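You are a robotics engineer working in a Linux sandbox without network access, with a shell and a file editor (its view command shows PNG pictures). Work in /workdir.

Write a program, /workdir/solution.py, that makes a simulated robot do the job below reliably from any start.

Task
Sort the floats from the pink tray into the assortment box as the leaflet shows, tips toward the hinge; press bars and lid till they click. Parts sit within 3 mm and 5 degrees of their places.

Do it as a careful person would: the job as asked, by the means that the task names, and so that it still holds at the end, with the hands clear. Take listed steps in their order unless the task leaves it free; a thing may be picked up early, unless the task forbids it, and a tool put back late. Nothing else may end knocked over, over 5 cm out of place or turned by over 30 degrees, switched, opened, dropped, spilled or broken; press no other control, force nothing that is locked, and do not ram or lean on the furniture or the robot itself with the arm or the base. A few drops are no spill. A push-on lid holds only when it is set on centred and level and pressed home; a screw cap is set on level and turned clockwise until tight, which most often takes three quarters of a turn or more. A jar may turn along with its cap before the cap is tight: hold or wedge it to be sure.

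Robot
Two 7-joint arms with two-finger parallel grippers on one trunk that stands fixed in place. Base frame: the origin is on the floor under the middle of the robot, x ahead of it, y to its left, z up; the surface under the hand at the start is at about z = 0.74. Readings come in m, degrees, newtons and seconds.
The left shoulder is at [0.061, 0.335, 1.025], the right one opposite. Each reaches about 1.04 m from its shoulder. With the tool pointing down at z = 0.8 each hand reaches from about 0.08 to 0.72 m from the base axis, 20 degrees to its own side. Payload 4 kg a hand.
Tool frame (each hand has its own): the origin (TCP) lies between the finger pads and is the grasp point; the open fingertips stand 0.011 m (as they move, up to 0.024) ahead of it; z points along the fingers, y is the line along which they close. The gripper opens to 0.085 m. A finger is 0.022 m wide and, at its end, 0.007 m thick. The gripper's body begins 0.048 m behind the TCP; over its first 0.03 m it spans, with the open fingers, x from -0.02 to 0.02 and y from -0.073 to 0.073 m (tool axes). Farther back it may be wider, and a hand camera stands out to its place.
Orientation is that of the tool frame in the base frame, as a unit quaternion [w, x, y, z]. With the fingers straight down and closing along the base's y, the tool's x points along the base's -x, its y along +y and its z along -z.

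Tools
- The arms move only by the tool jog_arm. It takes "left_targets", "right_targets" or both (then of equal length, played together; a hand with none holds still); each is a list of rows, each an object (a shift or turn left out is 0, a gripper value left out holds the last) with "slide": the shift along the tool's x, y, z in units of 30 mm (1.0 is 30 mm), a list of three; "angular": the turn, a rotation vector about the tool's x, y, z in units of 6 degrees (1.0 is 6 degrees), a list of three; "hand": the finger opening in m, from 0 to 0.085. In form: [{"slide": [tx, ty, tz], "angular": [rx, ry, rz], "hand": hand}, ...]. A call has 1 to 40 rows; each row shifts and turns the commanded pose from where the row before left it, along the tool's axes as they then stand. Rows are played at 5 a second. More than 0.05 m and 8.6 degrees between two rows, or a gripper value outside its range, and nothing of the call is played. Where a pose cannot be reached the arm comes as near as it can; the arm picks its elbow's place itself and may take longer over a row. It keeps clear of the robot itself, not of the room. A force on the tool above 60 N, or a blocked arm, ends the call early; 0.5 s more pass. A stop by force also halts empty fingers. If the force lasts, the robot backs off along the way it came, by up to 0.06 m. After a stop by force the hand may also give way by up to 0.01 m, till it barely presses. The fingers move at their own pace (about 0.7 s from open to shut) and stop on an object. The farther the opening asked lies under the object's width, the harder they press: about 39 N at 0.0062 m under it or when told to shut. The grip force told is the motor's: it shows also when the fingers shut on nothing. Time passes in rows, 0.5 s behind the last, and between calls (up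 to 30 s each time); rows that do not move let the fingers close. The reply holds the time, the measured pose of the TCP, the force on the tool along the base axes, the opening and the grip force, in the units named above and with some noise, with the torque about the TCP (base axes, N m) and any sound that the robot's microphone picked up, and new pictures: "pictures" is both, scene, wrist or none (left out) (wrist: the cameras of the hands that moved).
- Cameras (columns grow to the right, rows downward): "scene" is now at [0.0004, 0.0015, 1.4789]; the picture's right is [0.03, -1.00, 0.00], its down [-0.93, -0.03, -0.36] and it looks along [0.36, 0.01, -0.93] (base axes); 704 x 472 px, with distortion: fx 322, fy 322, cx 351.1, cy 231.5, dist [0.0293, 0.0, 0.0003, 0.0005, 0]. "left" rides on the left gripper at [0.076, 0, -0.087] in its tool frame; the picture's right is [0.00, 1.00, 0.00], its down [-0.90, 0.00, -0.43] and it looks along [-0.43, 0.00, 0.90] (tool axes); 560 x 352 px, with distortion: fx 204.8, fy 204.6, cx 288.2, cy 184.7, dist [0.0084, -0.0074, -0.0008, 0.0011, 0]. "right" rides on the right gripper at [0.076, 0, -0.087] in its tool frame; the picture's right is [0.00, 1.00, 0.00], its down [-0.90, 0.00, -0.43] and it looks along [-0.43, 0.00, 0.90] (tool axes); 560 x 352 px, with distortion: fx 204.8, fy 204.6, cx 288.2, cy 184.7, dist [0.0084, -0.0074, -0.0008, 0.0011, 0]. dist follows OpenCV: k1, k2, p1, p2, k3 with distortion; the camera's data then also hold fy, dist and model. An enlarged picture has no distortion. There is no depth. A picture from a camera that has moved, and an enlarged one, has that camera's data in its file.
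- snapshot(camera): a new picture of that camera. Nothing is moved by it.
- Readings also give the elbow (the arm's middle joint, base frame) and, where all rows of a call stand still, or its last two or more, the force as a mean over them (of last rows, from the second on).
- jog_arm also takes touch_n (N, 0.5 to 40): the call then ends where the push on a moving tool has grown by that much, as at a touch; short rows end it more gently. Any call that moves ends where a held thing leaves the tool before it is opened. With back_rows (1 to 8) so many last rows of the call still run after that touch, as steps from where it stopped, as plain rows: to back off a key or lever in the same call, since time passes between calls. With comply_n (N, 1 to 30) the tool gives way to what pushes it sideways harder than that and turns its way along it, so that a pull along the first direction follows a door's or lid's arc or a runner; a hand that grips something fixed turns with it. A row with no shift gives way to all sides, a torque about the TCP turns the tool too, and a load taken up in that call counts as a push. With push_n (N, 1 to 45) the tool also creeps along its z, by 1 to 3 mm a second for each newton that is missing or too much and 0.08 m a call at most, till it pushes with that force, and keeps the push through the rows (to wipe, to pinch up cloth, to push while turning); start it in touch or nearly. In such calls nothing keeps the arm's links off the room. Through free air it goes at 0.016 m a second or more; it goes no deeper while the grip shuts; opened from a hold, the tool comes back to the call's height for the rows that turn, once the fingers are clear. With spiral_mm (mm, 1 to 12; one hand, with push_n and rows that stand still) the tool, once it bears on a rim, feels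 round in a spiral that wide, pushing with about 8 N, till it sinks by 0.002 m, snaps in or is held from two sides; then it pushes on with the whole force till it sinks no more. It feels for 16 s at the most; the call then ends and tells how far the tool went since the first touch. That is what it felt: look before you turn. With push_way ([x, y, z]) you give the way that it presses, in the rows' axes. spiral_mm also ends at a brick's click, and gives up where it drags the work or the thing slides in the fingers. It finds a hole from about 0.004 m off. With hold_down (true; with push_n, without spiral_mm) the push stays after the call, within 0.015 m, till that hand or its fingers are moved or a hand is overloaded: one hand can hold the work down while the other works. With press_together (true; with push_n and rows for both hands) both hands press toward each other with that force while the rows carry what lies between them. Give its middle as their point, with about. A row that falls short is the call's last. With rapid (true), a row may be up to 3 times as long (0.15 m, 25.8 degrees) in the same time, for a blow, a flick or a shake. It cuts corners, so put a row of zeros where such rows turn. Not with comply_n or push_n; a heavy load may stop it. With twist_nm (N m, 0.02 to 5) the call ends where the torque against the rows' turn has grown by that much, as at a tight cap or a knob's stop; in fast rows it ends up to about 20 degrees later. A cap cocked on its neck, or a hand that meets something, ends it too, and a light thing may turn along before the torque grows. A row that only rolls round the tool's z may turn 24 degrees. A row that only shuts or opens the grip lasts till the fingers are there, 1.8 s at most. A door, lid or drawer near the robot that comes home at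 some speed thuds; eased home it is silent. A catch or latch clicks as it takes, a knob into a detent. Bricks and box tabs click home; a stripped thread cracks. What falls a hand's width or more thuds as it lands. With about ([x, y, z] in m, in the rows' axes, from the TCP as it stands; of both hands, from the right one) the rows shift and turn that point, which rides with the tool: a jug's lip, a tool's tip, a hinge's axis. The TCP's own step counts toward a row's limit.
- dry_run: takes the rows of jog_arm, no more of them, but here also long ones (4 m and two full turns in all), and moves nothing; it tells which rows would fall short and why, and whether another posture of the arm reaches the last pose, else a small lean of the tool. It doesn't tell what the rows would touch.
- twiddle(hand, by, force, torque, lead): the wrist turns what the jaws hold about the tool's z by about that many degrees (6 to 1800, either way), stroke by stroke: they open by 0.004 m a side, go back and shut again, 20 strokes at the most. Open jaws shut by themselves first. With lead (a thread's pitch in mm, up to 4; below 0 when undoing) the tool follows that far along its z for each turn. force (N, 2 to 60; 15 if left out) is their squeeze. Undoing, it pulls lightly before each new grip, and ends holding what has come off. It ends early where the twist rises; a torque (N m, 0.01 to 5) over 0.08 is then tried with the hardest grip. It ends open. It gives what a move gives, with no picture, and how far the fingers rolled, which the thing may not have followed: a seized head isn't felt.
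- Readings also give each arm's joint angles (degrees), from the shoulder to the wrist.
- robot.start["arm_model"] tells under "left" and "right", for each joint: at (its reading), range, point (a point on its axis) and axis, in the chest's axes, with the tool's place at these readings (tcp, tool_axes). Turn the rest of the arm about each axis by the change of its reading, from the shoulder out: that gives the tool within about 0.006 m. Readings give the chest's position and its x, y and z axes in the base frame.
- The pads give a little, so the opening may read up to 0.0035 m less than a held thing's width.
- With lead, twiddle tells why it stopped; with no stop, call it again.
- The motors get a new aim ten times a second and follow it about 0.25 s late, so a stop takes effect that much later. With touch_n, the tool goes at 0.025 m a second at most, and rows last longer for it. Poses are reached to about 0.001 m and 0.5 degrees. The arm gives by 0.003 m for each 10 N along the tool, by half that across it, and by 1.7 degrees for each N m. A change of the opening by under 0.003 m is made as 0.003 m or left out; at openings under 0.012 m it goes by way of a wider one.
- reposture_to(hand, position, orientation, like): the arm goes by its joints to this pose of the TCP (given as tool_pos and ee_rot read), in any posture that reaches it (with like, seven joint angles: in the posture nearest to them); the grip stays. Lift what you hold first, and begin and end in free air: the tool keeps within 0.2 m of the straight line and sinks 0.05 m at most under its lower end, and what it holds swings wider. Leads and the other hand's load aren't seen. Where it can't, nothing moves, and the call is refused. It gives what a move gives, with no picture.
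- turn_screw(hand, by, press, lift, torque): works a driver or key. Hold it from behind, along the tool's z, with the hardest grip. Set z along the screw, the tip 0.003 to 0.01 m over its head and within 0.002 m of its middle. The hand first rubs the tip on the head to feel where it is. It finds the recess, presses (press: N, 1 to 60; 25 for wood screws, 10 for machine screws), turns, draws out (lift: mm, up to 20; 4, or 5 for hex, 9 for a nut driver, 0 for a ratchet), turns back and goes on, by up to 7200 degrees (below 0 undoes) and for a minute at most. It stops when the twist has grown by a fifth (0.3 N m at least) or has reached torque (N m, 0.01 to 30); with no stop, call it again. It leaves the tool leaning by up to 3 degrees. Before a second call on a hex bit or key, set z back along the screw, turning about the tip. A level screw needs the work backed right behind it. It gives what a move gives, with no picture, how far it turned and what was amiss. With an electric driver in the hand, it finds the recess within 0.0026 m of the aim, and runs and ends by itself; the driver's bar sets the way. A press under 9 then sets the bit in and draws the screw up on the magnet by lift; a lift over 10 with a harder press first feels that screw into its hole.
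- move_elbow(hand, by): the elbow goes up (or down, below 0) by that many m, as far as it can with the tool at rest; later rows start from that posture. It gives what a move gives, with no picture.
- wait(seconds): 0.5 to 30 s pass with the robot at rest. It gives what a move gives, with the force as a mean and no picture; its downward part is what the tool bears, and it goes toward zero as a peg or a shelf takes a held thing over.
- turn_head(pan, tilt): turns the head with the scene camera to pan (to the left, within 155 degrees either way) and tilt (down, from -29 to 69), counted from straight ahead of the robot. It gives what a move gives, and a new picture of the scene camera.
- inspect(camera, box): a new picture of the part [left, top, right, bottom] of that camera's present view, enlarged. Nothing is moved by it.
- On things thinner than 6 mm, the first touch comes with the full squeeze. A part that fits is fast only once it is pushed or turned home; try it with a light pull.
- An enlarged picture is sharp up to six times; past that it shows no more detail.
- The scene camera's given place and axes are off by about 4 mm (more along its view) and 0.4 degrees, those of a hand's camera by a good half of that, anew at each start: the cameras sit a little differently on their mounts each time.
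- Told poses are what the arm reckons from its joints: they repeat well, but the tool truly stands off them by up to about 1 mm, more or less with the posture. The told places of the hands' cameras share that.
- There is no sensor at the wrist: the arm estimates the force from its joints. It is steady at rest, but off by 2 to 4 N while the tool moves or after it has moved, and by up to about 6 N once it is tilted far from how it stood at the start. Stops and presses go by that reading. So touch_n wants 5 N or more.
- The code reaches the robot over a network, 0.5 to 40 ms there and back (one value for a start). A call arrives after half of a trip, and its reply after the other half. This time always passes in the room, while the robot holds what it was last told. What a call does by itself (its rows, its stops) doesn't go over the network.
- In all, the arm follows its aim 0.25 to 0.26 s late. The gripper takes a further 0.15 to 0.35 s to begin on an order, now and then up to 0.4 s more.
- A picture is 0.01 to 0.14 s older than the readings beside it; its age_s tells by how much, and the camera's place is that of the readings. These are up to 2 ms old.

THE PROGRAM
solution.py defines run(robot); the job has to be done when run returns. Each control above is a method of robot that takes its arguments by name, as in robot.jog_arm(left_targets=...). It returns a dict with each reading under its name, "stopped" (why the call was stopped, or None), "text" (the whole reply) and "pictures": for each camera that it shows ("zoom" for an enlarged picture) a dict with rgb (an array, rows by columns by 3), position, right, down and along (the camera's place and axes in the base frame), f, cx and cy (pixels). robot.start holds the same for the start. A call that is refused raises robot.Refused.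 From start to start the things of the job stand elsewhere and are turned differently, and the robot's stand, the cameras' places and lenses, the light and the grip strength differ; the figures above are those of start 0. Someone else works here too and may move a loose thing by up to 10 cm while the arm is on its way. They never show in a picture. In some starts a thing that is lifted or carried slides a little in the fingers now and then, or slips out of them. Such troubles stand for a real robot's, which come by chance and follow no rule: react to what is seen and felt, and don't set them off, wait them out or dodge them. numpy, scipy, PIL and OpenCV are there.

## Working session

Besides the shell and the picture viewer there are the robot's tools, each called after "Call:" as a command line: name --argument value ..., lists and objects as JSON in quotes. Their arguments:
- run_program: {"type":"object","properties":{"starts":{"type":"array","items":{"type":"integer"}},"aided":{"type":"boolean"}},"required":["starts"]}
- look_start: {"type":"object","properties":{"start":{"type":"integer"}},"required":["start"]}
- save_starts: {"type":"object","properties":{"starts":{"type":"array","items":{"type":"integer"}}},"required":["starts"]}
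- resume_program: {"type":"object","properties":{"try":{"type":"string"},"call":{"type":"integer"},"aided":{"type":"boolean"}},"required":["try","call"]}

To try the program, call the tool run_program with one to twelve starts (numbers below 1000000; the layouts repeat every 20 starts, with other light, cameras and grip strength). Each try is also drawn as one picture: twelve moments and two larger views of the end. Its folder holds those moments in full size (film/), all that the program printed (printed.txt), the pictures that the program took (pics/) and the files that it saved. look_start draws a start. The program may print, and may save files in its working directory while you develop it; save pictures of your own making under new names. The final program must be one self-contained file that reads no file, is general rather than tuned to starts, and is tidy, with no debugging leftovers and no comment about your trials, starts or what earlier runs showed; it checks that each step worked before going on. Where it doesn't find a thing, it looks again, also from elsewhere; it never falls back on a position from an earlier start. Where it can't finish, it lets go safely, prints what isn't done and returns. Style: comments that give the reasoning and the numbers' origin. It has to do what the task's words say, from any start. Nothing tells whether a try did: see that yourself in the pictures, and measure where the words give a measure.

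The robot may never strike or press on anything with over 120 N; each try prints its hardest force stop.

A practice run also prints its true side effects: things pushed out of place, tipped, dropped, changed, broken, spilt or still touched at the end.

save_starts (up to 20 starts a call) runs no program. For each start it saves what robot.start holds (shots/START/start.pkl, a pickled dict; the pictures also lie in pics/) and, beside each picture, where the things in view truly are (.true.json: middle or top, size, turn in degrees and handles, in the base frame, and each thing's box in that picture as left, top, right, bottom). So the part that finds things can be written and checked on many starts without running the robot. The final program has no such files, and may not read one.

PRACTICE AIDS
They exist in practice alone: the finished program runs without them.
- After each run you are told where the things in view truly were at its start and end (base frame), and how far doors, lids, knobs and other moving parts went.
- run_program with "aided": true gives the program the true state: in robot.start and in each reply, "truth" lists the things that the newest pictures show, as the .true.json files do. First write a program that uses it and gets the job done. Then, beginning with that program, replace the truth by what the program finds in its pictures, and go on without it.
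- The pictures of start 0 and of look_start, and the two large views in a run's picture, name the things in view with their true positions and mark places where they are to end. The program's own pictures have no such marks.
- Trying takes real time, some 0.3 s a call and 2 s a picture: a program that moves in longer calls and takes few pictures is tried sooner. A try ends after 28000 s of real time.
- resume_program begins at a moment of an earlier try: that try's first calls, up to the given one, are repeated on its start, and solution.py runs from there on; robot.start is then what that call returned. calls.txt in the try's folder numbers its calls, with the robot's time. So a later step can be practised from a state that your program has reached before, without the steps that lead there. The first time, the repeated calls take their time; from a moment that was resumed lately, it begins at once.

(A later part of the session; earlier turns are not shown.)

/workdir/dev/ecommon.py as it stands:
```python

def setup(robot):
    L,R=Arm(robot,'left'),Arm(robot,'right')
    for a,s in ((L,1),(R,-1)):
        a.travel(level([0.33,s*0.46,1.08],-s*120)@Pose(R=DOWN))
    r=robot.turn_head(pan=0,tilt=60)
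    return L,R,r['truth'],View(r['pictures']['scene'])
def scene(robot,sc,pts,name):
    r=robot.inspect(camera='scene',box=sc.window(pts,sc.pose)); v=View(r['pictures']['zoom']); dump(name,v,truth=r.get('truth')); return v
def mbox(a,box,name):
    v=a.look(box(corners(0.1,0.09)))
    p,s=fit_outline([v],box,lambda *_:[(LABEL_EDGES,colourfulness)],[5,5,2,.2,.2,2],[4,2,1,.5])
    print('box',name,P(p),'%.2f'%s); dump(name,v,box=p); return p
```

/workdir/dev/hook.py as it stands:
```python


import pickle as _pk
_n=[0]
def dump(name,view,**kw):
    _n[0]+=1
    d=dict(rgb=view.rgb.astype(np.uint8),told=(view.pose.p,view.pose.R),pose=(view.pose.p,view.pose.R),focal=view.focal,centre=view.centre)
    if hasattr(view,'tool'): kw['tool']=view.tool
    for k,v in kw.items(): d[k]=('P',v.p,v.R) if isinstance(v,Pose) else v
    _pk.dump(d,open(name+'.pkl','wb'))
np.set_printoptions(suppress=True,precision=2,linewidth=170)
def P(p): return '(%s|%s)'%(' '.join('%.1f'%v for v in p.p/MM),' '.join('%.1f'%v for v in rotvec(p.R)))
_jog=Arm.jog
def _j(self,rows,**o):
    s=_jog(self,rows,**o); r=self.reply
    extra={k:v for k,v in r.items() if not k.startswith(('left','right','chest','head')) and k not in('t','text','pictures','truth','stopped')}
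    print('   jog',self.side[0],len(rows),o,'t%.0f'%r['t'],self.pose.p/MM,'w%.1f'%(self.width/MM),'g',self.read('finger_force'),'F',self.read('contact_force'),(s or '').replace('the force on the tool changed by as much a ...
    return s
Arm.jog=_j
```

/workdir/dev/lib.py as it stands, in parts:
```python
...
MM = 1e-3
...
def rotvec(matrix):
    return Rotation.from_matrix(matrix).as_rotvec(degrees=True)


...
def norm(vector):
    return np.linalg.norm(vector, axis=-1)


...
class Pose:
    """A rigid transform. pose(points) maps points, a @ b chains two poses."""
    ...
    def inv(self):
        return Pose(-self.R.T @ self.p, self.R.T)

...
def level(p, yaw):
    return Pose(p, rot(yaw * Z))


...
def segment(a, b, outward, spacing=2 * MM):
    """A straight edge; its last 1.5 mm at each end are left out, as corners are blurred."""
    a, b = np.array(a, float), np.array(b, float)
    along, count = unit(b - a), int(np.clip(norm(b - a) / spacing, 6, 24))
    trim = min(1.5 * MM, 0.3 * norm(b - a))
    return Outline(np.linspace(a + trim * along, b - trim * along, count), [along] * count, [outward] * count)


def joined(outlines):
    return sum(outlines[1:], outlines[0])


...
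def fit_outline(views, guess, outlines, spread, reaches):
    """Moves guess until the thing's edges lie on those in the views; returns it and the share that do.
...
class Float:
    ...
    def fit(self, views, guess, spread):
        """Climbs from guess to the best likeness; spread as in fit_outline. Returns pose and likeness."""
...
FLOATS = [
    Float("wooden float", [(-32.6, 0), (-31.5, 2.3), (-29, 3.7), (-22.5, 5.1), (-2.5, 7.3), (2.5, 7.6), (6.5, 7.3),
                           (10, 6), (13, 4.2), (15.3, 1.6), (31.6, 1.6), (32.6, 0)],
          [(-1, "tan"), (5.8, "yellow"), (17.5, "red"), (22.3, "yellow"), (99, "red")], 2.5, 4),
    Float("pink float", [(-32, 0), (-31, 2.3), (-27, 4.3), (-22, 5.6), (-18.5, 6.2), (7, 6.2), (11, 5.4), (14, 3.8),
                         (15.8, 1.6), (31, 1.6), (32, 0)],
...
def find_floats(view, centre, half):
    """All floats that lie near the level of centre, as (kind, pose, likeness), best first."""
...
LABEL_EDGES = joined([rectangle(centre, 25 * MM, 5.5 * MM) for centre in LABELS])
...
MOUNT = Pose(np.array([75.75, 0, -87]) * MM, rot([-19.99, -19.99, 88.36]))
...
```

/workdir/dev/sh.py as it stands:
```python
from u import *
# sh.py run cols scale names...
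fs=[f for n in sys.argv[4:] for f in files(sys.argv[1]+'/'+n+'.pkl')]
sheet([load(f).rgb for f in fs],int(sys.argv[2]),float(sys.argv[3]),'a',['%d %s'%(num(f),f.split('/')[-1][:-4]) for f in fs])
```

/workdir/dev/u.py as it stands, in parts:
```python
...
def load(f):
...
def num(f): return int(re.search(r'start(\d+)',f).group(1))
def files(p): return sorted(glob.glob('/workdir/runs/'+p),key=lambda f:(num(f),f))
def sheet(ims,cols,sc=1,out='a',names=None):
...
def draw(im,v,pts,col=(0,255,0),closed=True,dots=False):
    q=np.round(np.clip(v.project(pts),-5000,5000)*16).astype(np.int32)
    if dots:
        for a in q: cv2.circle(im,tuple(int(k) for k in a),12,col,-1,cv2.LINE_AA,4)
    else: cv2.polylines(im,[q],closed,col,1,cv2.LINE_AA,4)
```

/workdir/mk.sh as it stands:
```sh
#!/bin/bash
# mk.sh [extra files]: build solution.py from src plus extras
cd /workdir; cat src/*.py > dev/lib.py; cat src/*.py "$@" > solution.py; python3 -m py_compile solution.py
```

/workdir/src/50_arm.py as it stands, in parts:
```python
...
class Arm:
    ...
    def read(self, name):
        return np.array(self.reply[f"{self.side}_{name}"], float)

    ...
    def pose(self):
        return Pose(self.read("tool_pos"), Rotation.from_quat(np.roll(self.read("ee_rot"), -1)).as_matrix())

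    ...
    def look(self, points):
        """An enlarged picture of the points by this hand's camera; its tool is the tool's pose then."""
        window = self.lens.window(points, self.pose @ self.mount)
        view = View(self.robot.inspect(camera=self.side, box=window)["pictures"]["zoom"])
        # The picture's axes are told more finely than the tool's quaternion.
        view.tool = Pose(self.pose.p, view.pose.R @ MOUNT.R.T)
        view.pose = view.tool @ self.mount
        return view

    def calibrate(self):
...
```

View /workdir/pics/b.png

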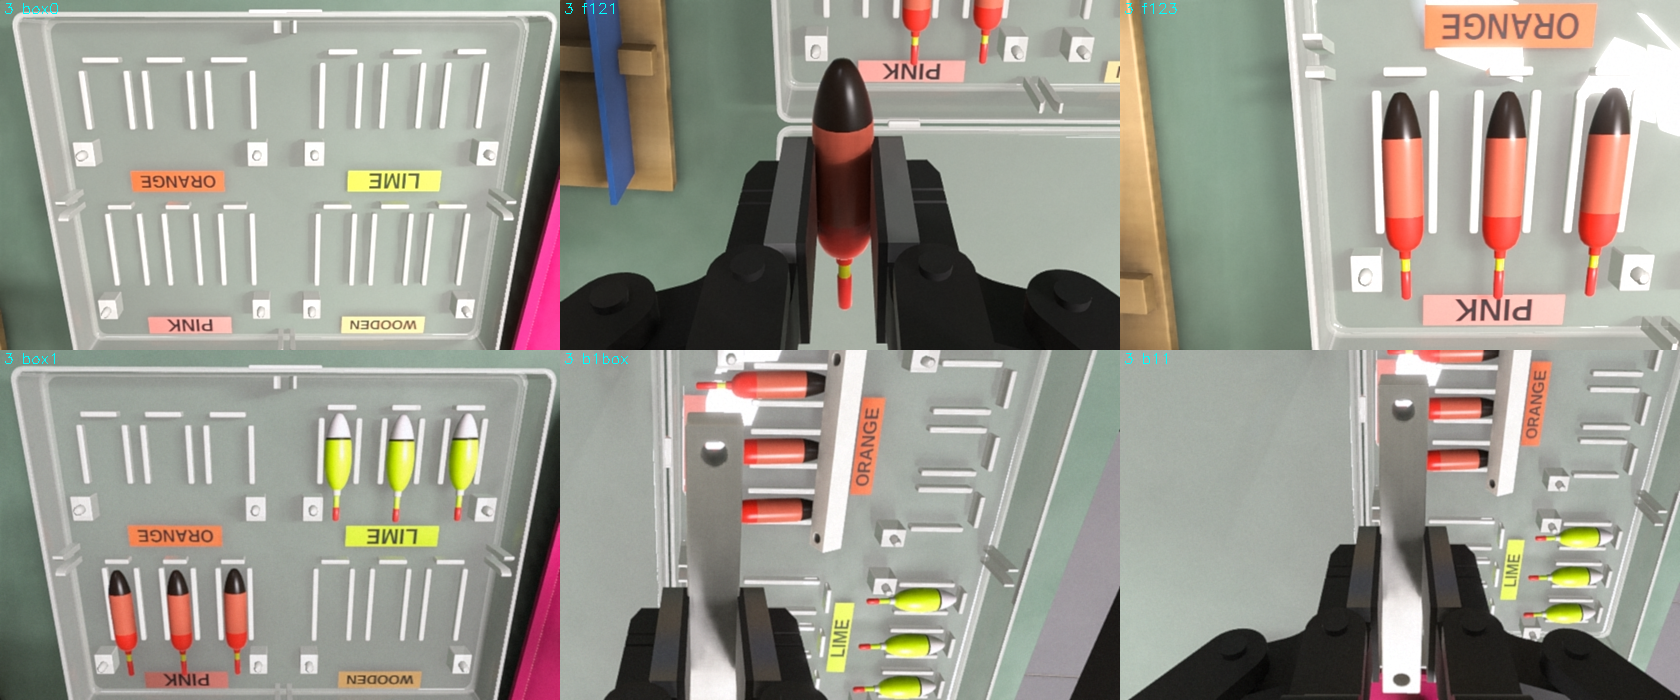

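View /workdir/pics/a.png

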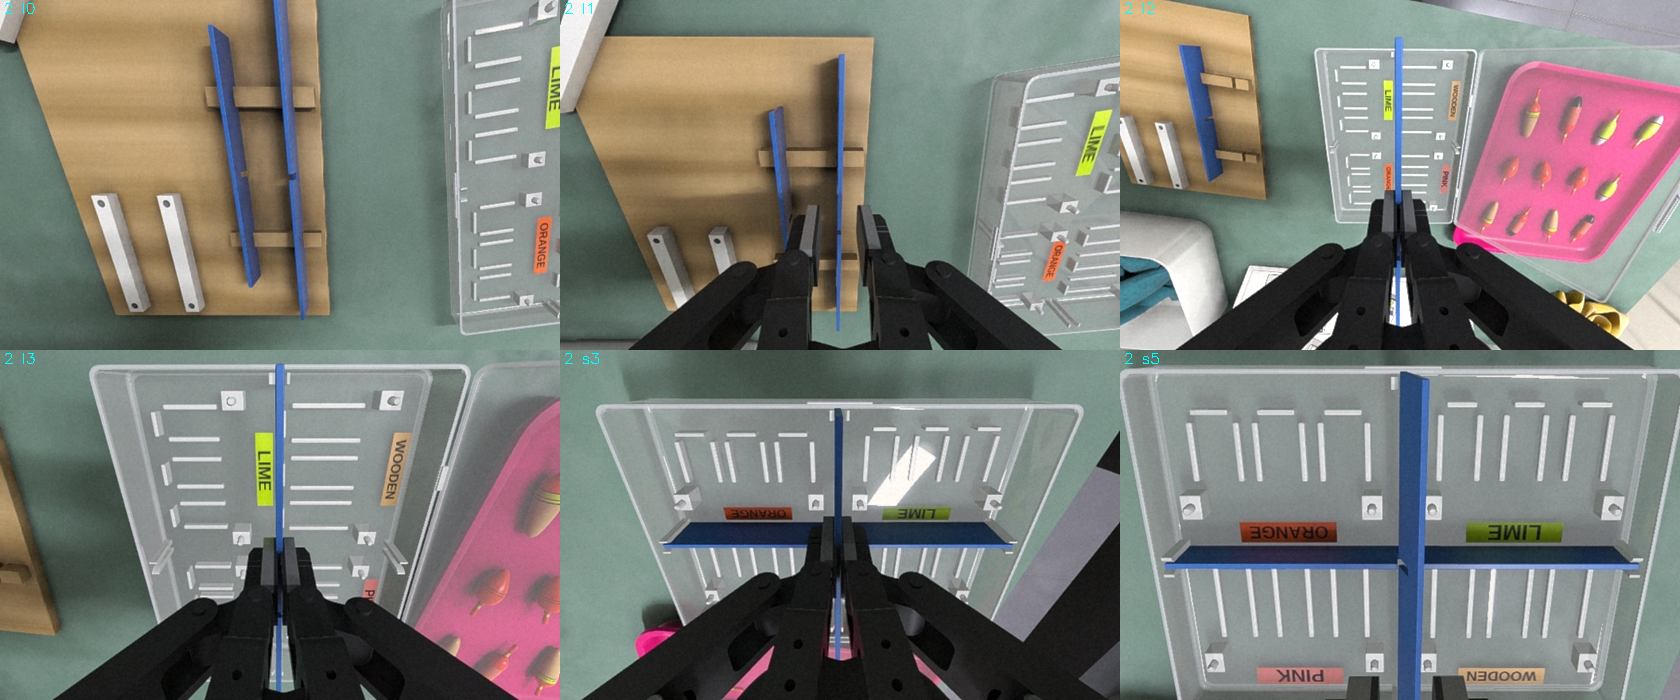

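```bash
cd /workdir/runs && for r in 008_start0 009_start0 009_start2 009_start3 010_start0 010_start3 012_start3; do echo == $r; grep -E '^(True|False|box )' $r/printed.txt | cut -c1-70 | head -12; done; cd ../dev; cat > t9.py <<'E'
from u import *
o=[]
for f in files('007_start*/*cal0.pkl'):
    v=load(f); w=0.0853
    edges = joined([segment(np.array(a) * MM + y * Y, np.array(b) * MM + y * Y, outward, 0.5 * MM)
                        for y in (-w / 2, w / 2)
                        for a, b, outward in (((-11.5, 0, -24), (-11.5, 0, 9.9), -X), ((-8.5, 0, 12.9), (8, 0, 12.9), Z))])
    seen, share = fit_outline([v], v.tool, lambda *_: [(edges, darkness)],(3, 3, 3, 0.3, 0.3, 0.3), (5, 3, 1.5, 0.7, 0.4))
    d=MOUNT.inv()@seen.inv()@v.pose; o.append(np.r_[d.p/MM,rotvec(d.R),share])
o=np.array(o); print(o); print(o.mean(0),o.std(0))
E
python3 t9.py
```

```text
== 008_start0
== 009_start0
True (0.8 -1.8 0.6|0.1 -0.1 -0.3)
box box0 (378.9 93.9 743.4|0.1 -0.3 -88.2) 1.00
box lbox (378.6 94.7 743.2|0.3 -0.2 -88.2) 0.95
box l5 (379.5 94.4 743.1|0.3 -0.1 -88.0) 0.97
box sbox (380.3 94.0 743.2|0.3 -0.3 -88.0) 1.00
box s5 (379.4 92.7 742.7|0.5 -0.3 -87.8) 0.97
== 009_start2
True (-2.2 -2.3 -0.2|-0.1 -0.1 0.2)
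box box0 (470.6 112.4 742.8|0.3 0.2 8.9) 0.99
box lbox (470.6 111.9 743.4|0.3 0.2 8.9) 0.94
box l5 (470.7 112.4 743.0|0.2 0.0 9.0) 0.95
box sbox (470.4 112.7 742.6|0.3 0.0 8.9) 0.98
box s5 (470.7 112.8 742.2|0.5 0.0 8.9) 0.92
== 009_start3
True (-1.3 0.8 -2.7|-0.1 0.1 0.0)
box box0 (393.0 92.8 743.1|0.2 -0.1 -86.3) 1.00
box lbox (393.0 92.6 743.3|-0.0 -0.2 -86.3) 0.73
box l5 (394.3 92.7 742.8|-0.1 -0.3 -86.6) 0.99
box sbox (394.0 93.4 742.3|0.2 -0.2 -86.6) 1.00
box s5 (397.3 89.6 742.8|0.2 -0.2 -86.6) 0.21
== 010_start0
True (0.1 -0.3 3.9|-0.1 -0.2 -0.1)
box box0 (378.4 95.0 742.7|0.1 -0.1 -87.8) 1.00
box f00box (378.9 95.4 742.2|0.2 -0.1 -88.3) 0.95
box f01box (379.0 95.4 741.8|0.3 -0.2 -88.3) 0.91
box f02box (378.3 94.8 742.1|0.4 -0.0 -88.4) 0.94
box f30box (378.4 95.3 742.3|0.1 -0.0 -88.3) 0.68
box f31box (378.0 94.7 742.7|0.1 0.0 -88.3) 0.75
box f32box (378.3 95.0 742.7|0.2 -0.3 -88.4) 0.68
True (0.7 -1.9 0.6|0.0 -0.0 -0.4)
box box1 (379.2 94.4 743.3|0.4 -0.4 -88.5) 1.00
box b0box (378.7 95.7 742.5|0.3 -0.2 -88.4) 0.85
box b3box (382.2 98.4 742.7|0.4 -0.3 -88.4) 0.62
== 010_start3
True (1.0 2.0 -0.7|-0.0 0.2 0.3)
box box0 (391.3 93.1 742.8|-0.1 0.1 -86.3) 0.90
box f10box (391.5 92.8 742.8|0.1 0.1 -86.3) 0.94
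box f11box (391.4 92.8 743.0|0.1 -0.0 -86.3) 0.92
box f12box (391.5 92.3 742.7|0.1 -0.0 -86.3) 0.97
box f20box (391.1 93.3 742.2|0.3 0.1 -86.2) 0.73
box f21box (391.4 93.4 742.1|0.2 0.2 -86.2) 0.74
box f22box (391.0 94.0 742.2|0.3 0.1 -86.3) 0.68
True (-1.0 0.7 -2.7|-0.2 -0.1 0.1)
box box1 (393.2 93.7 742.5|0.4 -0.2 -86.6) 0.98
box b0box (393.0 94.3 742.7|0.3 -0.2 -86.7) 0.89
box b3box (393.3 91.6 743.0|0.3 -0.3 -86.6) 0.40
== 012_start3
True (-1.2 0.8 -2.7|-0.1 0.0 0.1)
True (0.9 2.1 -0.7|0.0 0.2 0.3)
True (-1.5 0.7 -2.8|-0.1 0.1 -0.0)
True (-2.4 1.8 -4.3|-0.1 0.1 -0.9)
True (-1.6 0.7 -2.6|-0.1 0.2 -0.0)
False (0.9 2.1 -0.7|0.0 0.2 0.3)
[[ 0.16 -0.22  3.89 -0.03 -0.25 -0.11  1.  ]
 [ 0.65 -1.78  0.59  0.11  0.   -0.38  0.97]
 [-2.42  0.77  5.74 -0.09  0.11  0.19  1.  ]
 [ 0.77 -2.29 -4.67 -0.08 -0.12  0.12  1.  ]
 [-2.64 -0.43  2.84  0.11  0.   -0.05  1.  ]
 [-2.11 -2.15 -0.28 -0.07 -0.13  0.26  1.  ]
 [ 1.35  1.9  -0.57 -0.09  0.04  0.39  1.  ]
 [-1.32  0.8  -2.7  -0.11  0.07  0.04  0.98]
 [ 0.62  0.71  2.43  0.06  0.04  0.02  1.  ]
 [-0.98  0.34  3.46 -0.03 -0.11 -0.02  1.  ]
 [-0.36  0.86  2.29  0.02 -0.05 -0.02  1.  ]
 [ 0.77 -1.63  2.21 -0.05  0.02  0.17  1.  ]
 [ 0.28  0.37  4.45 -0.12 -0.29 -0.09  1.  ]
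 [-0.14  0.61  0.46 -0.26  0.14  0.11  1.  ]
 [ 0.71 -0.99  1.82 -0.08 -0.35 -0.15  1.  ]
 [-2.95  0.14  2.55 -0.07 -0.04  0.01  1.  ]
 [-0.44 -0.18  7.49 -0.05 -0.03  0.14  1.  ]
 [ 0.3  -0.28  4.36  0.02  0.04  0.02  1.  ]
 [-1.59 -0.65 -0.66 -0.02 -0.24 -0.26  1.  ]
 [ 0.7  -0.95 -2.9   0.02 -0.24 -0.01  0.88]
 [ 1.71 -2.38  3.68 -0.05 -0.07 -0.29  1.  ]
 [-2.12 -1.74  3.53 -0.05 -0.18 -0.14  1.  ]
 [ 0.91  0.9   3.37 -0.07 -0.26 -0.18  1.  ]
 [-0.63 -2.11  5.35 -0.13 -0.07 -0.16  1.  ]]
[-0.37 -0.43  2.03 -0.05 -0.08 -0.02  0.99] [1.32 1.2  2.85 0.08 0.13 0.18 0.03]grep: 008_start0/printed.txt: No such file or directory
```

```bash
cd /workdir/dev; cat > t9.py <<'E'
from u import *
ims=[]
for f in files('007_start*/*cal0.pkl')[1:2]+files('007_start*/*cal0.pkl')[13:14]:
    v=load(f); w=0.0853
    edges = joined([segment(np.array(a) * MM + y * Y, np.array(b) * MM + y * Y, outward, 0.5 * MM)
                        for y in (-w / 2, w / 2)
                        for a, b, outward in (((-11.5, 0, -24), (-11.5, 0, 9.9), -X), ((-8.5, 0, 12.9), (8, 0, 12.9), Z))])
    seen, share = fit_outline([v], v.tool, lambda *_: [(edges, darkness)],(3, 3, 3, 0.3, 0.3, 0.3), (5, 3, 1.5, 0.7, 0.4))
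    im=(255*(v.rgb/255)**0.5).astype(np.uint8); s=3
    im=cv2.resize(im,None,fx=s,fy=s,interpolation=cv2.INTER_CUBIC); v.focal=v.focal*s; v.centre=(v.centre+.5)*s-.5
    draw(im,v,seen(edges.points),dots=True)
    for y in (-1,1):
        draw(im,v,seen(np.array([(-11,0,-26),(-11,0,11),(11,0,11),(11,0,-26)])*MM+y*w/2*Y),(255,0,0))
        draw(im,v,seen(np.array([(11,7*y,-26),(11,7*y,11),(11,0,11),(11,0,-26)])*MM+y*w/2*Y),(255,0,0))
    ims.append(im[250:850])
sheet(ims,1)
for r in ('009_start2/s6','010_start3/d0'):
    for t in load('../runs/'+r+'.pkl').truth: print(t['name'],t['centre'],t['size'],t['yaw'])
E
python3 t9.py
```

```text
assortment box [0.472, 0.111, 0.757] [0.237, 0.178, 0.034] 9.0
big wooden float [0.573, 0.283, 0.751] [0.065, 0.015, 0.015] -7.0
big wooden float [0.573, 0.393, 0.751] [0.065, 0.015, 0.015] 13.0
big wooden float [0.4, 0.283, 0.751] [0.065, 0.015, 0.015] -169.0
big pink float [0.573, 0.338, 0.75] [0.064, 0.012, 0.012] 170.0
big pink float [0.573, 0.448, 0.75] [0.064, 0.012, 0.012] -7.0
big pink float [0.401, 0.338, 0.75] [0.064, 0.012, 0.012] 7.0
big lime float [0.487, 0.448, 0.751] [0.051, 0.013, 0.013] 177.0
big lime float [0.402, 0.393, 0.751] [0.051, 0.013, 0.013] 178.0
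big lime float [0.4, 0.448, 0.751] [0.051, 0.013, 0.013] -16.0
big orange float [0.485, 0.393, 0.753] [0.046, 0.017, 0.017] -3.0
big orange float [0.485, 0.283, 0.753] [0.046, 0.017, 0.017] -13.0
big orange float [0.485, 0.337, 0.753] [0.046, 0.017, 0.017] 14.0
long divider [0.472, 0.111, 0.756] [0.229, 0.003, 0.027] 9.0
short divider [0.468, 0.108, 0.783] [0.169, 0.003, 0.027] 99.0
keeper bar [0.418, -0.394, 0.746] [0.1, 0.012, 0.012] 83.0
assortment box [0.35, 0.079, 0.764] [0.237, 0.178, 0.034] -82.0
big wooden float [0.523, 0.282, 0.751] [0.065, 0.015, 0.015] -7.0
big wooden float [0.523, 0.393, 0.751] [0.065, 0.015, 0.015] 13.0
big wooden float [0.351, 0.282, 0.751] [0.065, 0.015, 0.015] -169.0
big pink float [0.4, 0.059, 0.752] [0.064, 0.012, 0.012] 7.0
big pink float [0.399, 0.027, 0.753] [0.064, 0.012, 0.012] 11.0
big pink float [0.401, -0.003, 0.753] [0.064, 0.012, 0.012] 10.0
big lime float [0.403, 0.175, 0.752] [0.051, 0.013, 0.013] 84.0
big lime float [0.419, 0.132, 0.763] [0.051, 0.013, 0.013] -86.0
big lime float [0.407, 0.133, 0.752] [0.051, 0.013, 0.013] -93.0
big orange float [0.435, 0.393, 0.753] [0.046, 0.017, 0.017] -3.0
big orange float [0.435, 0.283, 0.753] [0.046, 0.017, 0.017] -13.0
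big orange float [0.435, 0.337, 0.753] [0.046, 0.017, 0.017] 14.0
long divider [0.422, -0.095, 0.761] [0.229, 0.003, 0.027] 0.0
short divider [0.422, -0.135, 0.761] [0.169, 0.003, 0.027] 0.0
keeper bar [0.436, 0.034, 0.755] [0.1, 0.012, 0.012] 98.0
```

View /workdir/pics/a.png

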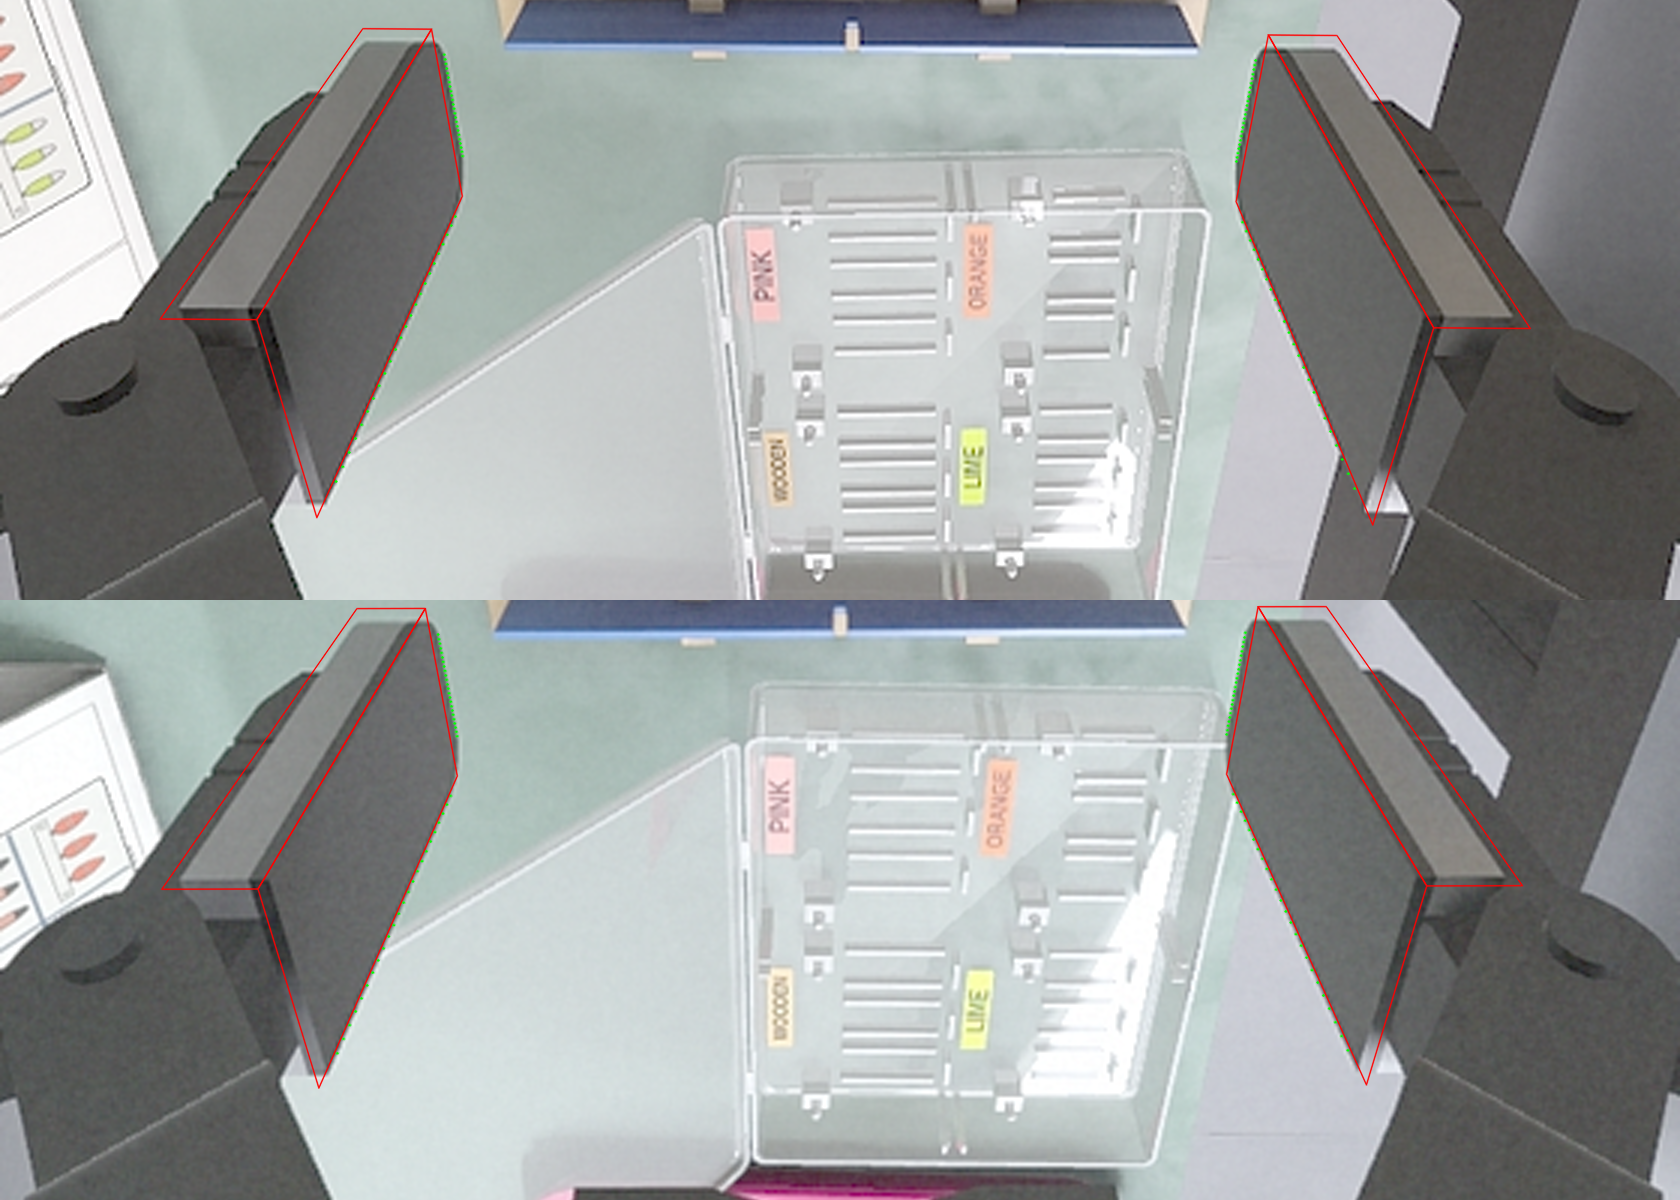

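```bash
cd /workdir/dev; cat > t9.py <<'E'
from u import *
V=[load(f) for f in files('007_start*/*cal0.pkl')]
for x,z,g,top in ((11.5,12.9,0,0),(11,11,0,0),(11,11.3,0,0),(11,11,0.2,0),(11,11,0,10.3)):
    o=[]
    for v in V:
        w=0.0853+2*g*MM
        E=[segment(np.array(a) * MM + y * Y, np.array(b) * MM + y * Y, outward, 0.5 * MM)
                        for y in (-w / 2, w / 2)
                        for a, b, outward in (((-x, 0, -24), (-x, 0, z-3), -X), ((-8, 0, z), (8, 0, z), Z))]
        if top: E+=[segment(np.array([top,s*1,top])*MM+s*w/2*Y,np.array([top,s*6,top])*MM+s*w/2*Y,X+Z,.3*MM) for s in (-1,1)]
        edges=joined(E)
        seen, share = fit_outline([v], v.tool, lambda *_: [(edges, darkness)],(3, 3, 3, 0.3, 0.3, 0.3), (5, 3, 1.5, 0.7, 0.4))
        d=MOUNT.inv()@seen.inv()@v.pose; o.append(np.r_[d.p/MM,rotvec(d.R),share])
    o=np.array(o); print(x,z,g,top,o.mean(0),o.std(0))
E
python3 t9.py
```

```text
11.5 12.9 0 0 [-0.38 -0.43  2.02 -0.05 -0.08 -0.02  0.99] [1.31 1.2  2.85 0.09 0.13 0.17 0.03]
11 11 0 0 [-0.4  -0.05  0.09 -0.04 -0.07 -0.02  0.99] [1.31 1.22 2.85 0.08 0.13 0.17 0.02]
11 11.3 0 0 [-0.39 -0.18  0.37 -0.04 -0.07 -0.02  0.99] [1.31 1.21 2.85 0.08 0.14 0.18 0.03]
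11 11 0.2 0 [-0.37 -0.22 -0.5  -0.04 -0.08 -0.02  0.99] [1.32 1.23 2.86 0.08 0.13 0.18 0.02]
11 11 0 10.3 [-0.84 -0.44 -0.52  0.3   0.11 -0.06  0.67] [1.8  1.27 2.82 0.16 0.5  0.18 0.04]
```

```bash
cd /workdir; python3 - <<'E'
p='src/50_arm.py'; s=open(p).read()
s=s.replace("(((-11.5, 0, -24), (-11.5, 0, 9.9), -X), ((-8.5, 0, 12.9), (8, 0, 12.9), Z))","(((-11, 0, -24), (-11, 0, 8), -X), ((-8, 0, 11), (8, 0, 11), Z))")
open(p,'w').write(s)
p='dev/u.py'; s=open(p).read()
s=s.replace("    return v\ndef num","    if re.search(r'/0(09|10|11|12)_',f) and hasattr(v,'tool') and v.pose.p[2]<1.3: v.pose=v.pose@Pose(np.array([0,.38,-1.93])*MM)\n    return v\ndef num")
open(p,'w').write(s)
E
./mk.sh dev/hook.py dev/ecommon.py dev/e4.py; cd dev; cat > t9.py <<'E'
from u import *
for f in files('009*/*box*.pkl')+files('010*/box*.pkl')+files('010*/f?0box.pkl')+files('010*/b0box.pkl')+files('009*/l3.pkl'):
    v=load(f); b=getattr(v,'box',None) or load(f.replace('l3','lbox')).box
    p,s=fit_outline([v],level(b.p,b.yaw),lambda *_:[(LABEL_EDGES,colourfulness)],[5,5,9,.2,.2,2],[4,2,1,.5])
    print(f[14:],p.p/MM,rotvec(p.R),round(s,2),'dist %.0f'%(norm(v.pose.p-p.p)/MM))
for f in files('010*/f??1.pkl'):
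    v=load(f); k=FLOATS[int(f[-7])]; v0=load(f[:-5]+'0.pkl'); p,s0=k.fit([v0],v0.fit,(2,1.5,0,0,0,4)); p2,_=k.fit([v0],v0.fit,(2,1.5,3,0,3,4))
    q,s=k.fit([v],v.tool@v.held,(2,.1,2,0,3,1)); d=(v.tool@v.held).inv()@q; e=v0.fit.inv()@p; e2=v0.fit.inv()@p2
    print(f[14:],d.p/MM,rotvec(d.R),round(s,2),'| tray',e.p/MM,e2.p/MM,rotvec(e2.R)[1].round(1))
E
python3 t9.py
```

```text
009_start0/box0.pkl [378.47  93.89 745.29] [  0.11  -0.33 -88.22] 1.0 dist 316
009_start0/lbox.pkl [378.58  94.2  745.38] [  0.12  -0.01 -88.15] 0.96 dist 322
009_start0/sbox.pkl [379.77  94.04 745.2 ] [  0.23  -0.33 -88.08] 1.0 dist 311
009_start2/box0.pkl [470.63 111.89 744.86] [0.24 0.19 8.94] 0.99 dist 316
009_start2/lbox.pkl [469.99 111.81 745.67] [0.06 0.09 8.92] 0.94 dist 322
009_start2/sbox.pkl [470.54 112.12 744.66] [0.26 0.11 8.99] 0.99 dist 317
009_start3/box0.pkl [392.56  92.79 744.89] [  0.23  -0.15 -86.33] 1.0 dist 319
009_start3/lbox.pkl [393.08  92.12 745.26] [ -0.12  -0.08 -86.29] 0.74 dist 324
009_start3/sbox.pkl [393.57  93.31 744.13] [  0.3   -0.24 -86.55] 1.0 dist 314
010_start0/box0.pkl [377.98  95.02 744.51] [  0.14  -0.08 -87.84] 0.99 dist 314
010_start0/box1.pkl [378.73  94.4  745.33] [  0.27  -0.24 -88.52] 0.99 dist 315
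010_start3/box0.pkl [390.84  93.15 744.48] [ -0.15  -0.03 -86.3 ] 0.9 dist 318
010_start3/box1.pkl [392.69  93.68 744.52] [  0.28  -0.23 -86.6 ] 0.99 dist 319
010_start0/f00box.pkl [378.41  95.38 744.02] [  0.2   -0.1  -88.28] 0.95 dist 276
010_start0/f30box.pkl [377.84  95.29 744.31] [  0.04  -0.01 -88.29] 0.68 dist 290
010_start3/f10box.pkl [391.05  92.7  744.64] [  0.17   0.12 -86.29] 0.93 dist 269
010_start3/f20box.pkl [390.68  93.37 743.99] [  0.19   0.06 -86.29] 0.73 dist 307
010_start0/b0box.pkl [378.79  95.14 744.44] [  0.04   0.15 -88.45] 0.89 dist 270
010_start3/b0box.pkl [393.11  93.82 744.73] [  0.13  -0.04 -86.69] 0.88 dist 274
009_start0/l3.pkl [378.2   93.87 744.37] [  0.1   -0.1  -88.26] 0.62 dist 197
009_start2/l3.pkl [470.79 111.74 744.82] [ 0.07 -0.05  8.82] 0.58 dist 197
009_start3/l3.pkl [392.8   92.75 744.19] [ -0.09  -0.07 -86.24] 0.61 dist 200
010_start0/f001.pkl [-0.15  0.03 -0.22] [ 0.   -0.39 -0.23] 0.87 | tray [-0.09  0.05  0.  ] [ 0.27  0.03 -1.55] -0.8
010_start0/f011.pkl [-0.73  0.08  0.49] [-0.   -0.34  0.44] 0.84 | tray [0.22 0.13 0.  ] [ 0.49  0.18 -1.1 ] -0.2
010_start0/f021.pkl [-0.75  0.11  0.32] [ 0.   -0.14 -1.78] 0.86 | tray [-0.26 -0.02  0.  ] [ 0.09 -0.12 -1.42] -0.2
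010_start0/f301.pkl [-2.21  0.12  3.59] [-0.    1.69 -0.51] 0.9 | tray [-0.03  0.03 -0.  ] [-0.11  0.02  1.09] 0.6
010_start0/f311.pkl [-2.59  0.08  4.31] [-0.    2.39 -0.44] 0.89 | tray [-0.14  0.01  0.  ] [-0.25  0.01  1.73] 1.1
010_start0/f321.pkl [-2.46 -0.03  4.38] [-0.    2.25 -0.29] 0.89 | tray [-0.25 -0.01  0.  ] [-0.3   0.02  1.6 ] -0.3
010_start3/f101.pkl [-1.27  0.02  2.28] [-0.    0.96 -0.42] 0.87 | tray [-0.1   0.03  0.  ] [ 0.17  0.04 -0.35] 0.8
010_start3/f111.pkl [-0.16 -0.01  2.18] [0.   0.52 0.26] 0.86 | tray [0.01 0.06 0.  ] [ 0.97  0.07 -3.24] -0.8
010_start3/f121.pkl [-0.62 -0.06  1.49] [-0.    0.87  0.04] 0.84 | tray [ 0.1  -0.15  0.  ] [ 0.65 -0.17 -1.17] 1.7
010_start3/f201.pkl [-0.62  0.07  0.48] [-0.    1.2  -0.11] 0.83 | tray [-0.05 -0.05  0.  ] [ 0.24 -0.07 -2.79] 0.7
010_start3/f211.pkl [ 0.18 -0.03  0.38] [ 0.    2.15 -0.51] 0.81 | tray [ 0.07 -0.01  0.  ] [ 0.56  0.09 -2.18] 1.4
010_start3/f221.pkl [0.38 0.   0.37] [ 0.    1.55 -0.26] 0.82 | tray [-0.13 -0.01  0.  ] [ 0.74  0.04 -2.38] 1.6
```

```bash
cd /workdir/dev; cat collect.py | head -50; ls ../runs/010_start3/pics | head -8; df -h /workdir | tail -1; du -sh ../runs; cat > t9.py <<'E'
from u import *
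import json
for f in files('007*/scene0.pkl'):
    v=load(f); tr=json.load(open(glob.glob('/workdir/shots/%d/pics/*scene.true.json'%num(f))[0]))
    tr=tr if isinstance(tr,list) else tr['things']
    b=[t for t in tr if 'box' in t['name']][0]
    t0=time.time(); r=find_floats(v,np.array([.47,.36,.744]),(.3,.28)); o=[];fp=[]
    for k,p,s in r:
        d=min([norm(np.array(t['centre'])-p.p) for t in tr if k.name in t['name']],default=1)
        (o if d<.022 else fp).append(s)
    print(num(f),b['centre'][:2],b['yaw'],'%.1fs'%(time.time()-t0),len(o),np.array(o),np.array(fp))
E
python3 t9.py
```

```text
def run(robot):
    L,R=Arm(robot,'left'),Arm(robot,'right')
    def go(a,g,**kw):
        s=a.follow(a.line(a.aim,g,0.045,a.spin_to(a.aim,g)),**kw); a.rest()
        print(a.side,np.round(g.p,3),round(g.yaw),s,np.round((a.pose.p-g.p)/MM,1),np.round(rotvec(a.pose.R@g.R.T),2),a.read('joint angles'),round(a.slack(g)))
    for a,s in ((L,1),(R,-1)):
        go(a,level([0.33,s*0.46,1.08],-s*120)@Pose(R=DOWN))
    r=robot.turn_head(pan=0,tilt=60)
    truth=r['truth']
    sc=View(r['pictures']['scene'])
    for n,(y0,y1) in enumerate(((0.1,0.62),(-0.26,0.26),(-0.62,-0.1))):
        w=sc.window(np.array([[x,y,TABLE] for x in (0.2,0.78) for y in (y0,y1)]),sc.pose)
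        dump('scene%d'%n,View(robot.inspect(camera='scene',box=w)['pictures']['zoom']),truth=truth)
    t=[t for t in truth if t['name']=='assortment box'][0]
    box=level([*t['centre'][:2],0.7425],t['yaw'])
    fl=np.array([t['centre'] for t in truth if 'float' in t['name']]); c=(fl.max(0)+fl.min(0))/2
    def cal(a,tag):
        dump(tag,a.look(a.pose(corners(0.014,0.056,(-0.03,0.014)))),tool=a.pose,width=a.width,mount=a.mount)
    def boxviews(a):
        for n,(yaw,pitch) in enumerate(((-90,0),(0,0),(90,0),(180,0),(-90,15))):
            g=box@level([0,0,0.22],yaw)@Pose(R=rot(-pitch*Y)@DOWN)
            if a.slack(g)<3: continue
            go(a,g)
            dump('%sbox%d'%(a.side,n),a.look(box(corners(0.115,0.09))),tool=a.pose,box=box)
            if n==0: cal(a,a.side+'cal1')
    full=int(abs(robot.start['pictures']['scene']['f'])*10)%3==0
    go(L,level([c[0],c[1],1.0],-90)@Pose(R=DOWN))
    cal(L,'leftcal0')
    go(L,level([c[0],c[1]-0.04,1.0],90)@Pose(R=DOWN))
    dump('tray',L.look(c+corners(0.14,0.12)),tool=L.pose)
    for n in range(4):
        dump('tray%d'%n,L.look(c+corners(0.065,0.055)[n]+corners(0.075,0.06)),tool=L.pose)
    if full: boxviews(L)
    go(L,level([0.33,0.46,1.08],90)@Pose(R=DOWN))
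    d=[t for t in truth if t['name']=='short divider'][0]['centre']
    go(R,level([d[0],d[1]-0.1,1.0],-90)@Pose(R=DOWN))
    cal(R,'rightcal0')
    dump('rack',R.look(np.array([d[0],d[1]-0.13,0.75])+corners(0.22,0.2)),tool=R.pose)
    go(R,level([d[0]+0.03,d[1]+0.02,0.97],180)@Pose(R=DOWN))
    dump('div',R.look(np.array([d[0],d[1]+0.02,0.775])+corners(0.125,0.04)),tool=R.pose)
    if full: boxviews(R)
    print(' '*2500)
000_left.json
000_left.png
000_right.json
000_right.png
000_scene.json
000_scene.png
005_scene.json
005_scene.png
/dev/vda        252G  2.1G   80G   3% /
573M	../runs
0 [0.377, 0.094] -88.0 3.1s 12 [0.74 0.73 0.72 0.72 0.7  0.7  0.69 0.68 0.65 0.63 0.61 0.61] [0.56 0.47 0.46]
1 [0.488, 0.04] -82.0 3.2s 10 [0.83 0.75 0.75 0.72 0.72 0.7  0.66 0.66 0.64 0.63] [0.59 0.59 0.57 0.55 0.54 0.54]
2 [0.472, 0.11] 9.0 2.9s 9 [0.77 0.77 0.75 0.72 0.72 0.7  0.64 0.63 0.56] [0.58 0.57 0.55 0.54 0.53 0.52 0.47]
3 [0.392, 0.093] -86.0 3.0s 12 [0.78 0.77 0.74 0.67 0.67 0.66 0.65 0.62 0.61 0.61 0.61 0.6 ] [0.58 0.54 0.51 0.47]
4 [0.483, 0.02] -94.0 3.1s 11 [0.77 0.73 0.72 0.72 0.71 0.71 0.69 0.69 0.64 0.64 0.63] [0.6  0.57 0.56 0.54 0.53]
7 [0.502, 0.029] -84.0 3.1s 11 [0.79 0.74 0.74 0.72 0.71 0.7  0.69 0.69 0.65 0.64 0.62] [0.57 0.56 0.55 0.54]
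8 [0.419, -0.03] -91.0 2.9s 12 [0.88 0.84 0.82 0.81 0.79 0.78 0.78 0.77 0.76 0.75 0.71 0.69] [0.53 0.47]
10 [0.456, 0.007] -5.0 4.4s 5 [0.8  0.77 0.63 0.61 0.54] [0.76 0.62 0.61 0.61 0.56 0.55 0.54 0.49]
13 [0.485, 0.049] -2.0 3.1s 8 [0.78 0.78 0.73 0.72 0.72 0.67 0.58 0.53] [0.57 0.56 0.54 0.54 0.53 0.53]
14 [0.331, 0.045] -89.0 3.0s 9 [0.77 0.77 0.74 0.71 0.7  0.67 0.66 0.65 0.64] [0.65 0.62 0.58 0.57 0.48 0.48 0.46]
15 [0.536, -0.012] -17.0 3.0s 9 [0.7  0.7  0.67 0.66 0.64 0.64 0.59 0.59 0.54] [0.6  0.57 0.57 0.55 0.47]
19 [0.468, 0.029] 17.0 3.2s 10 [0.82 0.77 0.74 0.73 0.72 0.72 0.72 0.71 0.69 0.68] [0.58 0.57 0.55 0.54]
```

```bash
cd /workdir/dev; sed -i 's#007\*/scene0.pkl#007*/tray.pkl#; s/d<.022/d<.012/' t9.py; python3 t9.py; python3 sh.py '007_start1[0359]' 4 0.8 tray rack
```

```text
0 [0.377, 0.094] -88.0 2.6s 12 [0.9  0.87 0.85 0.85 0.84 0.83 0.83 0.82 0.82 0.8  0.78 0.73] []
1 [0.488, 0.04] -82.0 2.3s 12 [0.89 0.88 0.87 0.86 0.84 0.84 0.83 0.83 0.82 0.81 0.79 0.76] []
2 [0.472, 0.11] 9.0 2.1s 10 [0.92 0.91 0.91 0.87 0.87 0.86 0.85 0.85 0.83 0.82] []
3 [0.392, 0.093] -86.0 2.7s 12 [0.91 0.85 0.83 0.81 0.81 0.79 0.77 0.76 0.71 0.69 0.68 0.66] []
4 [0.483, 0.02] -94.0 2.7s 12 [0.93 0.91 0.88 0.84 0.82 0.82 0.81 0.8  0.76 0.74 0.72 0.7 ] []
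7 [0.502, 0.029] -84.0 2.6s 12 [0.93 0.91 0.89 0.88 0.85 0.83 0.82 0.81 0.79 0.79 0.77 0.74] []
8 [0.419, -0.03] -91.0 2.6s 12 [0.92 0.91 0.87 0.86 0.86 0.84 0.83 0.83 0.78 0.78 0.77 0.7 ] []
10 [0.456, 0.007] -5.0 3.1s 11 [0.79 0.78 0.74 0.73 0.72 0.71 0.69 0.68 0.67 0.62 0.55] [0.6]
13 [0.485, 0.049] -2.0 2.7s 12 [0.92 0.9  0.86 0.84 0.83 0.82 0.76 0.74 0.73 0.72 0.7  0.68] []
14 [0.331, 0.045] -89.0 2.7s 12 [0.91 0.9  0.84 0.83 0.81 0.8  0.75 0.74 0.74 0.74 0.69 0.68] []
15 [0.536, -0.012] -17.0 2.6s 12 [0.93 0.92 0.89 0.84 0.83 0.82 0.74 0.73 0.72 0.72 0.71 0.68] []
19 [0.468, 0.029] 17.0 2.4s 11 [0.81 0.79 0.76 0.74 0.73 0.71 0.68 0.65 0.65 0.64 0.6 ] []
```

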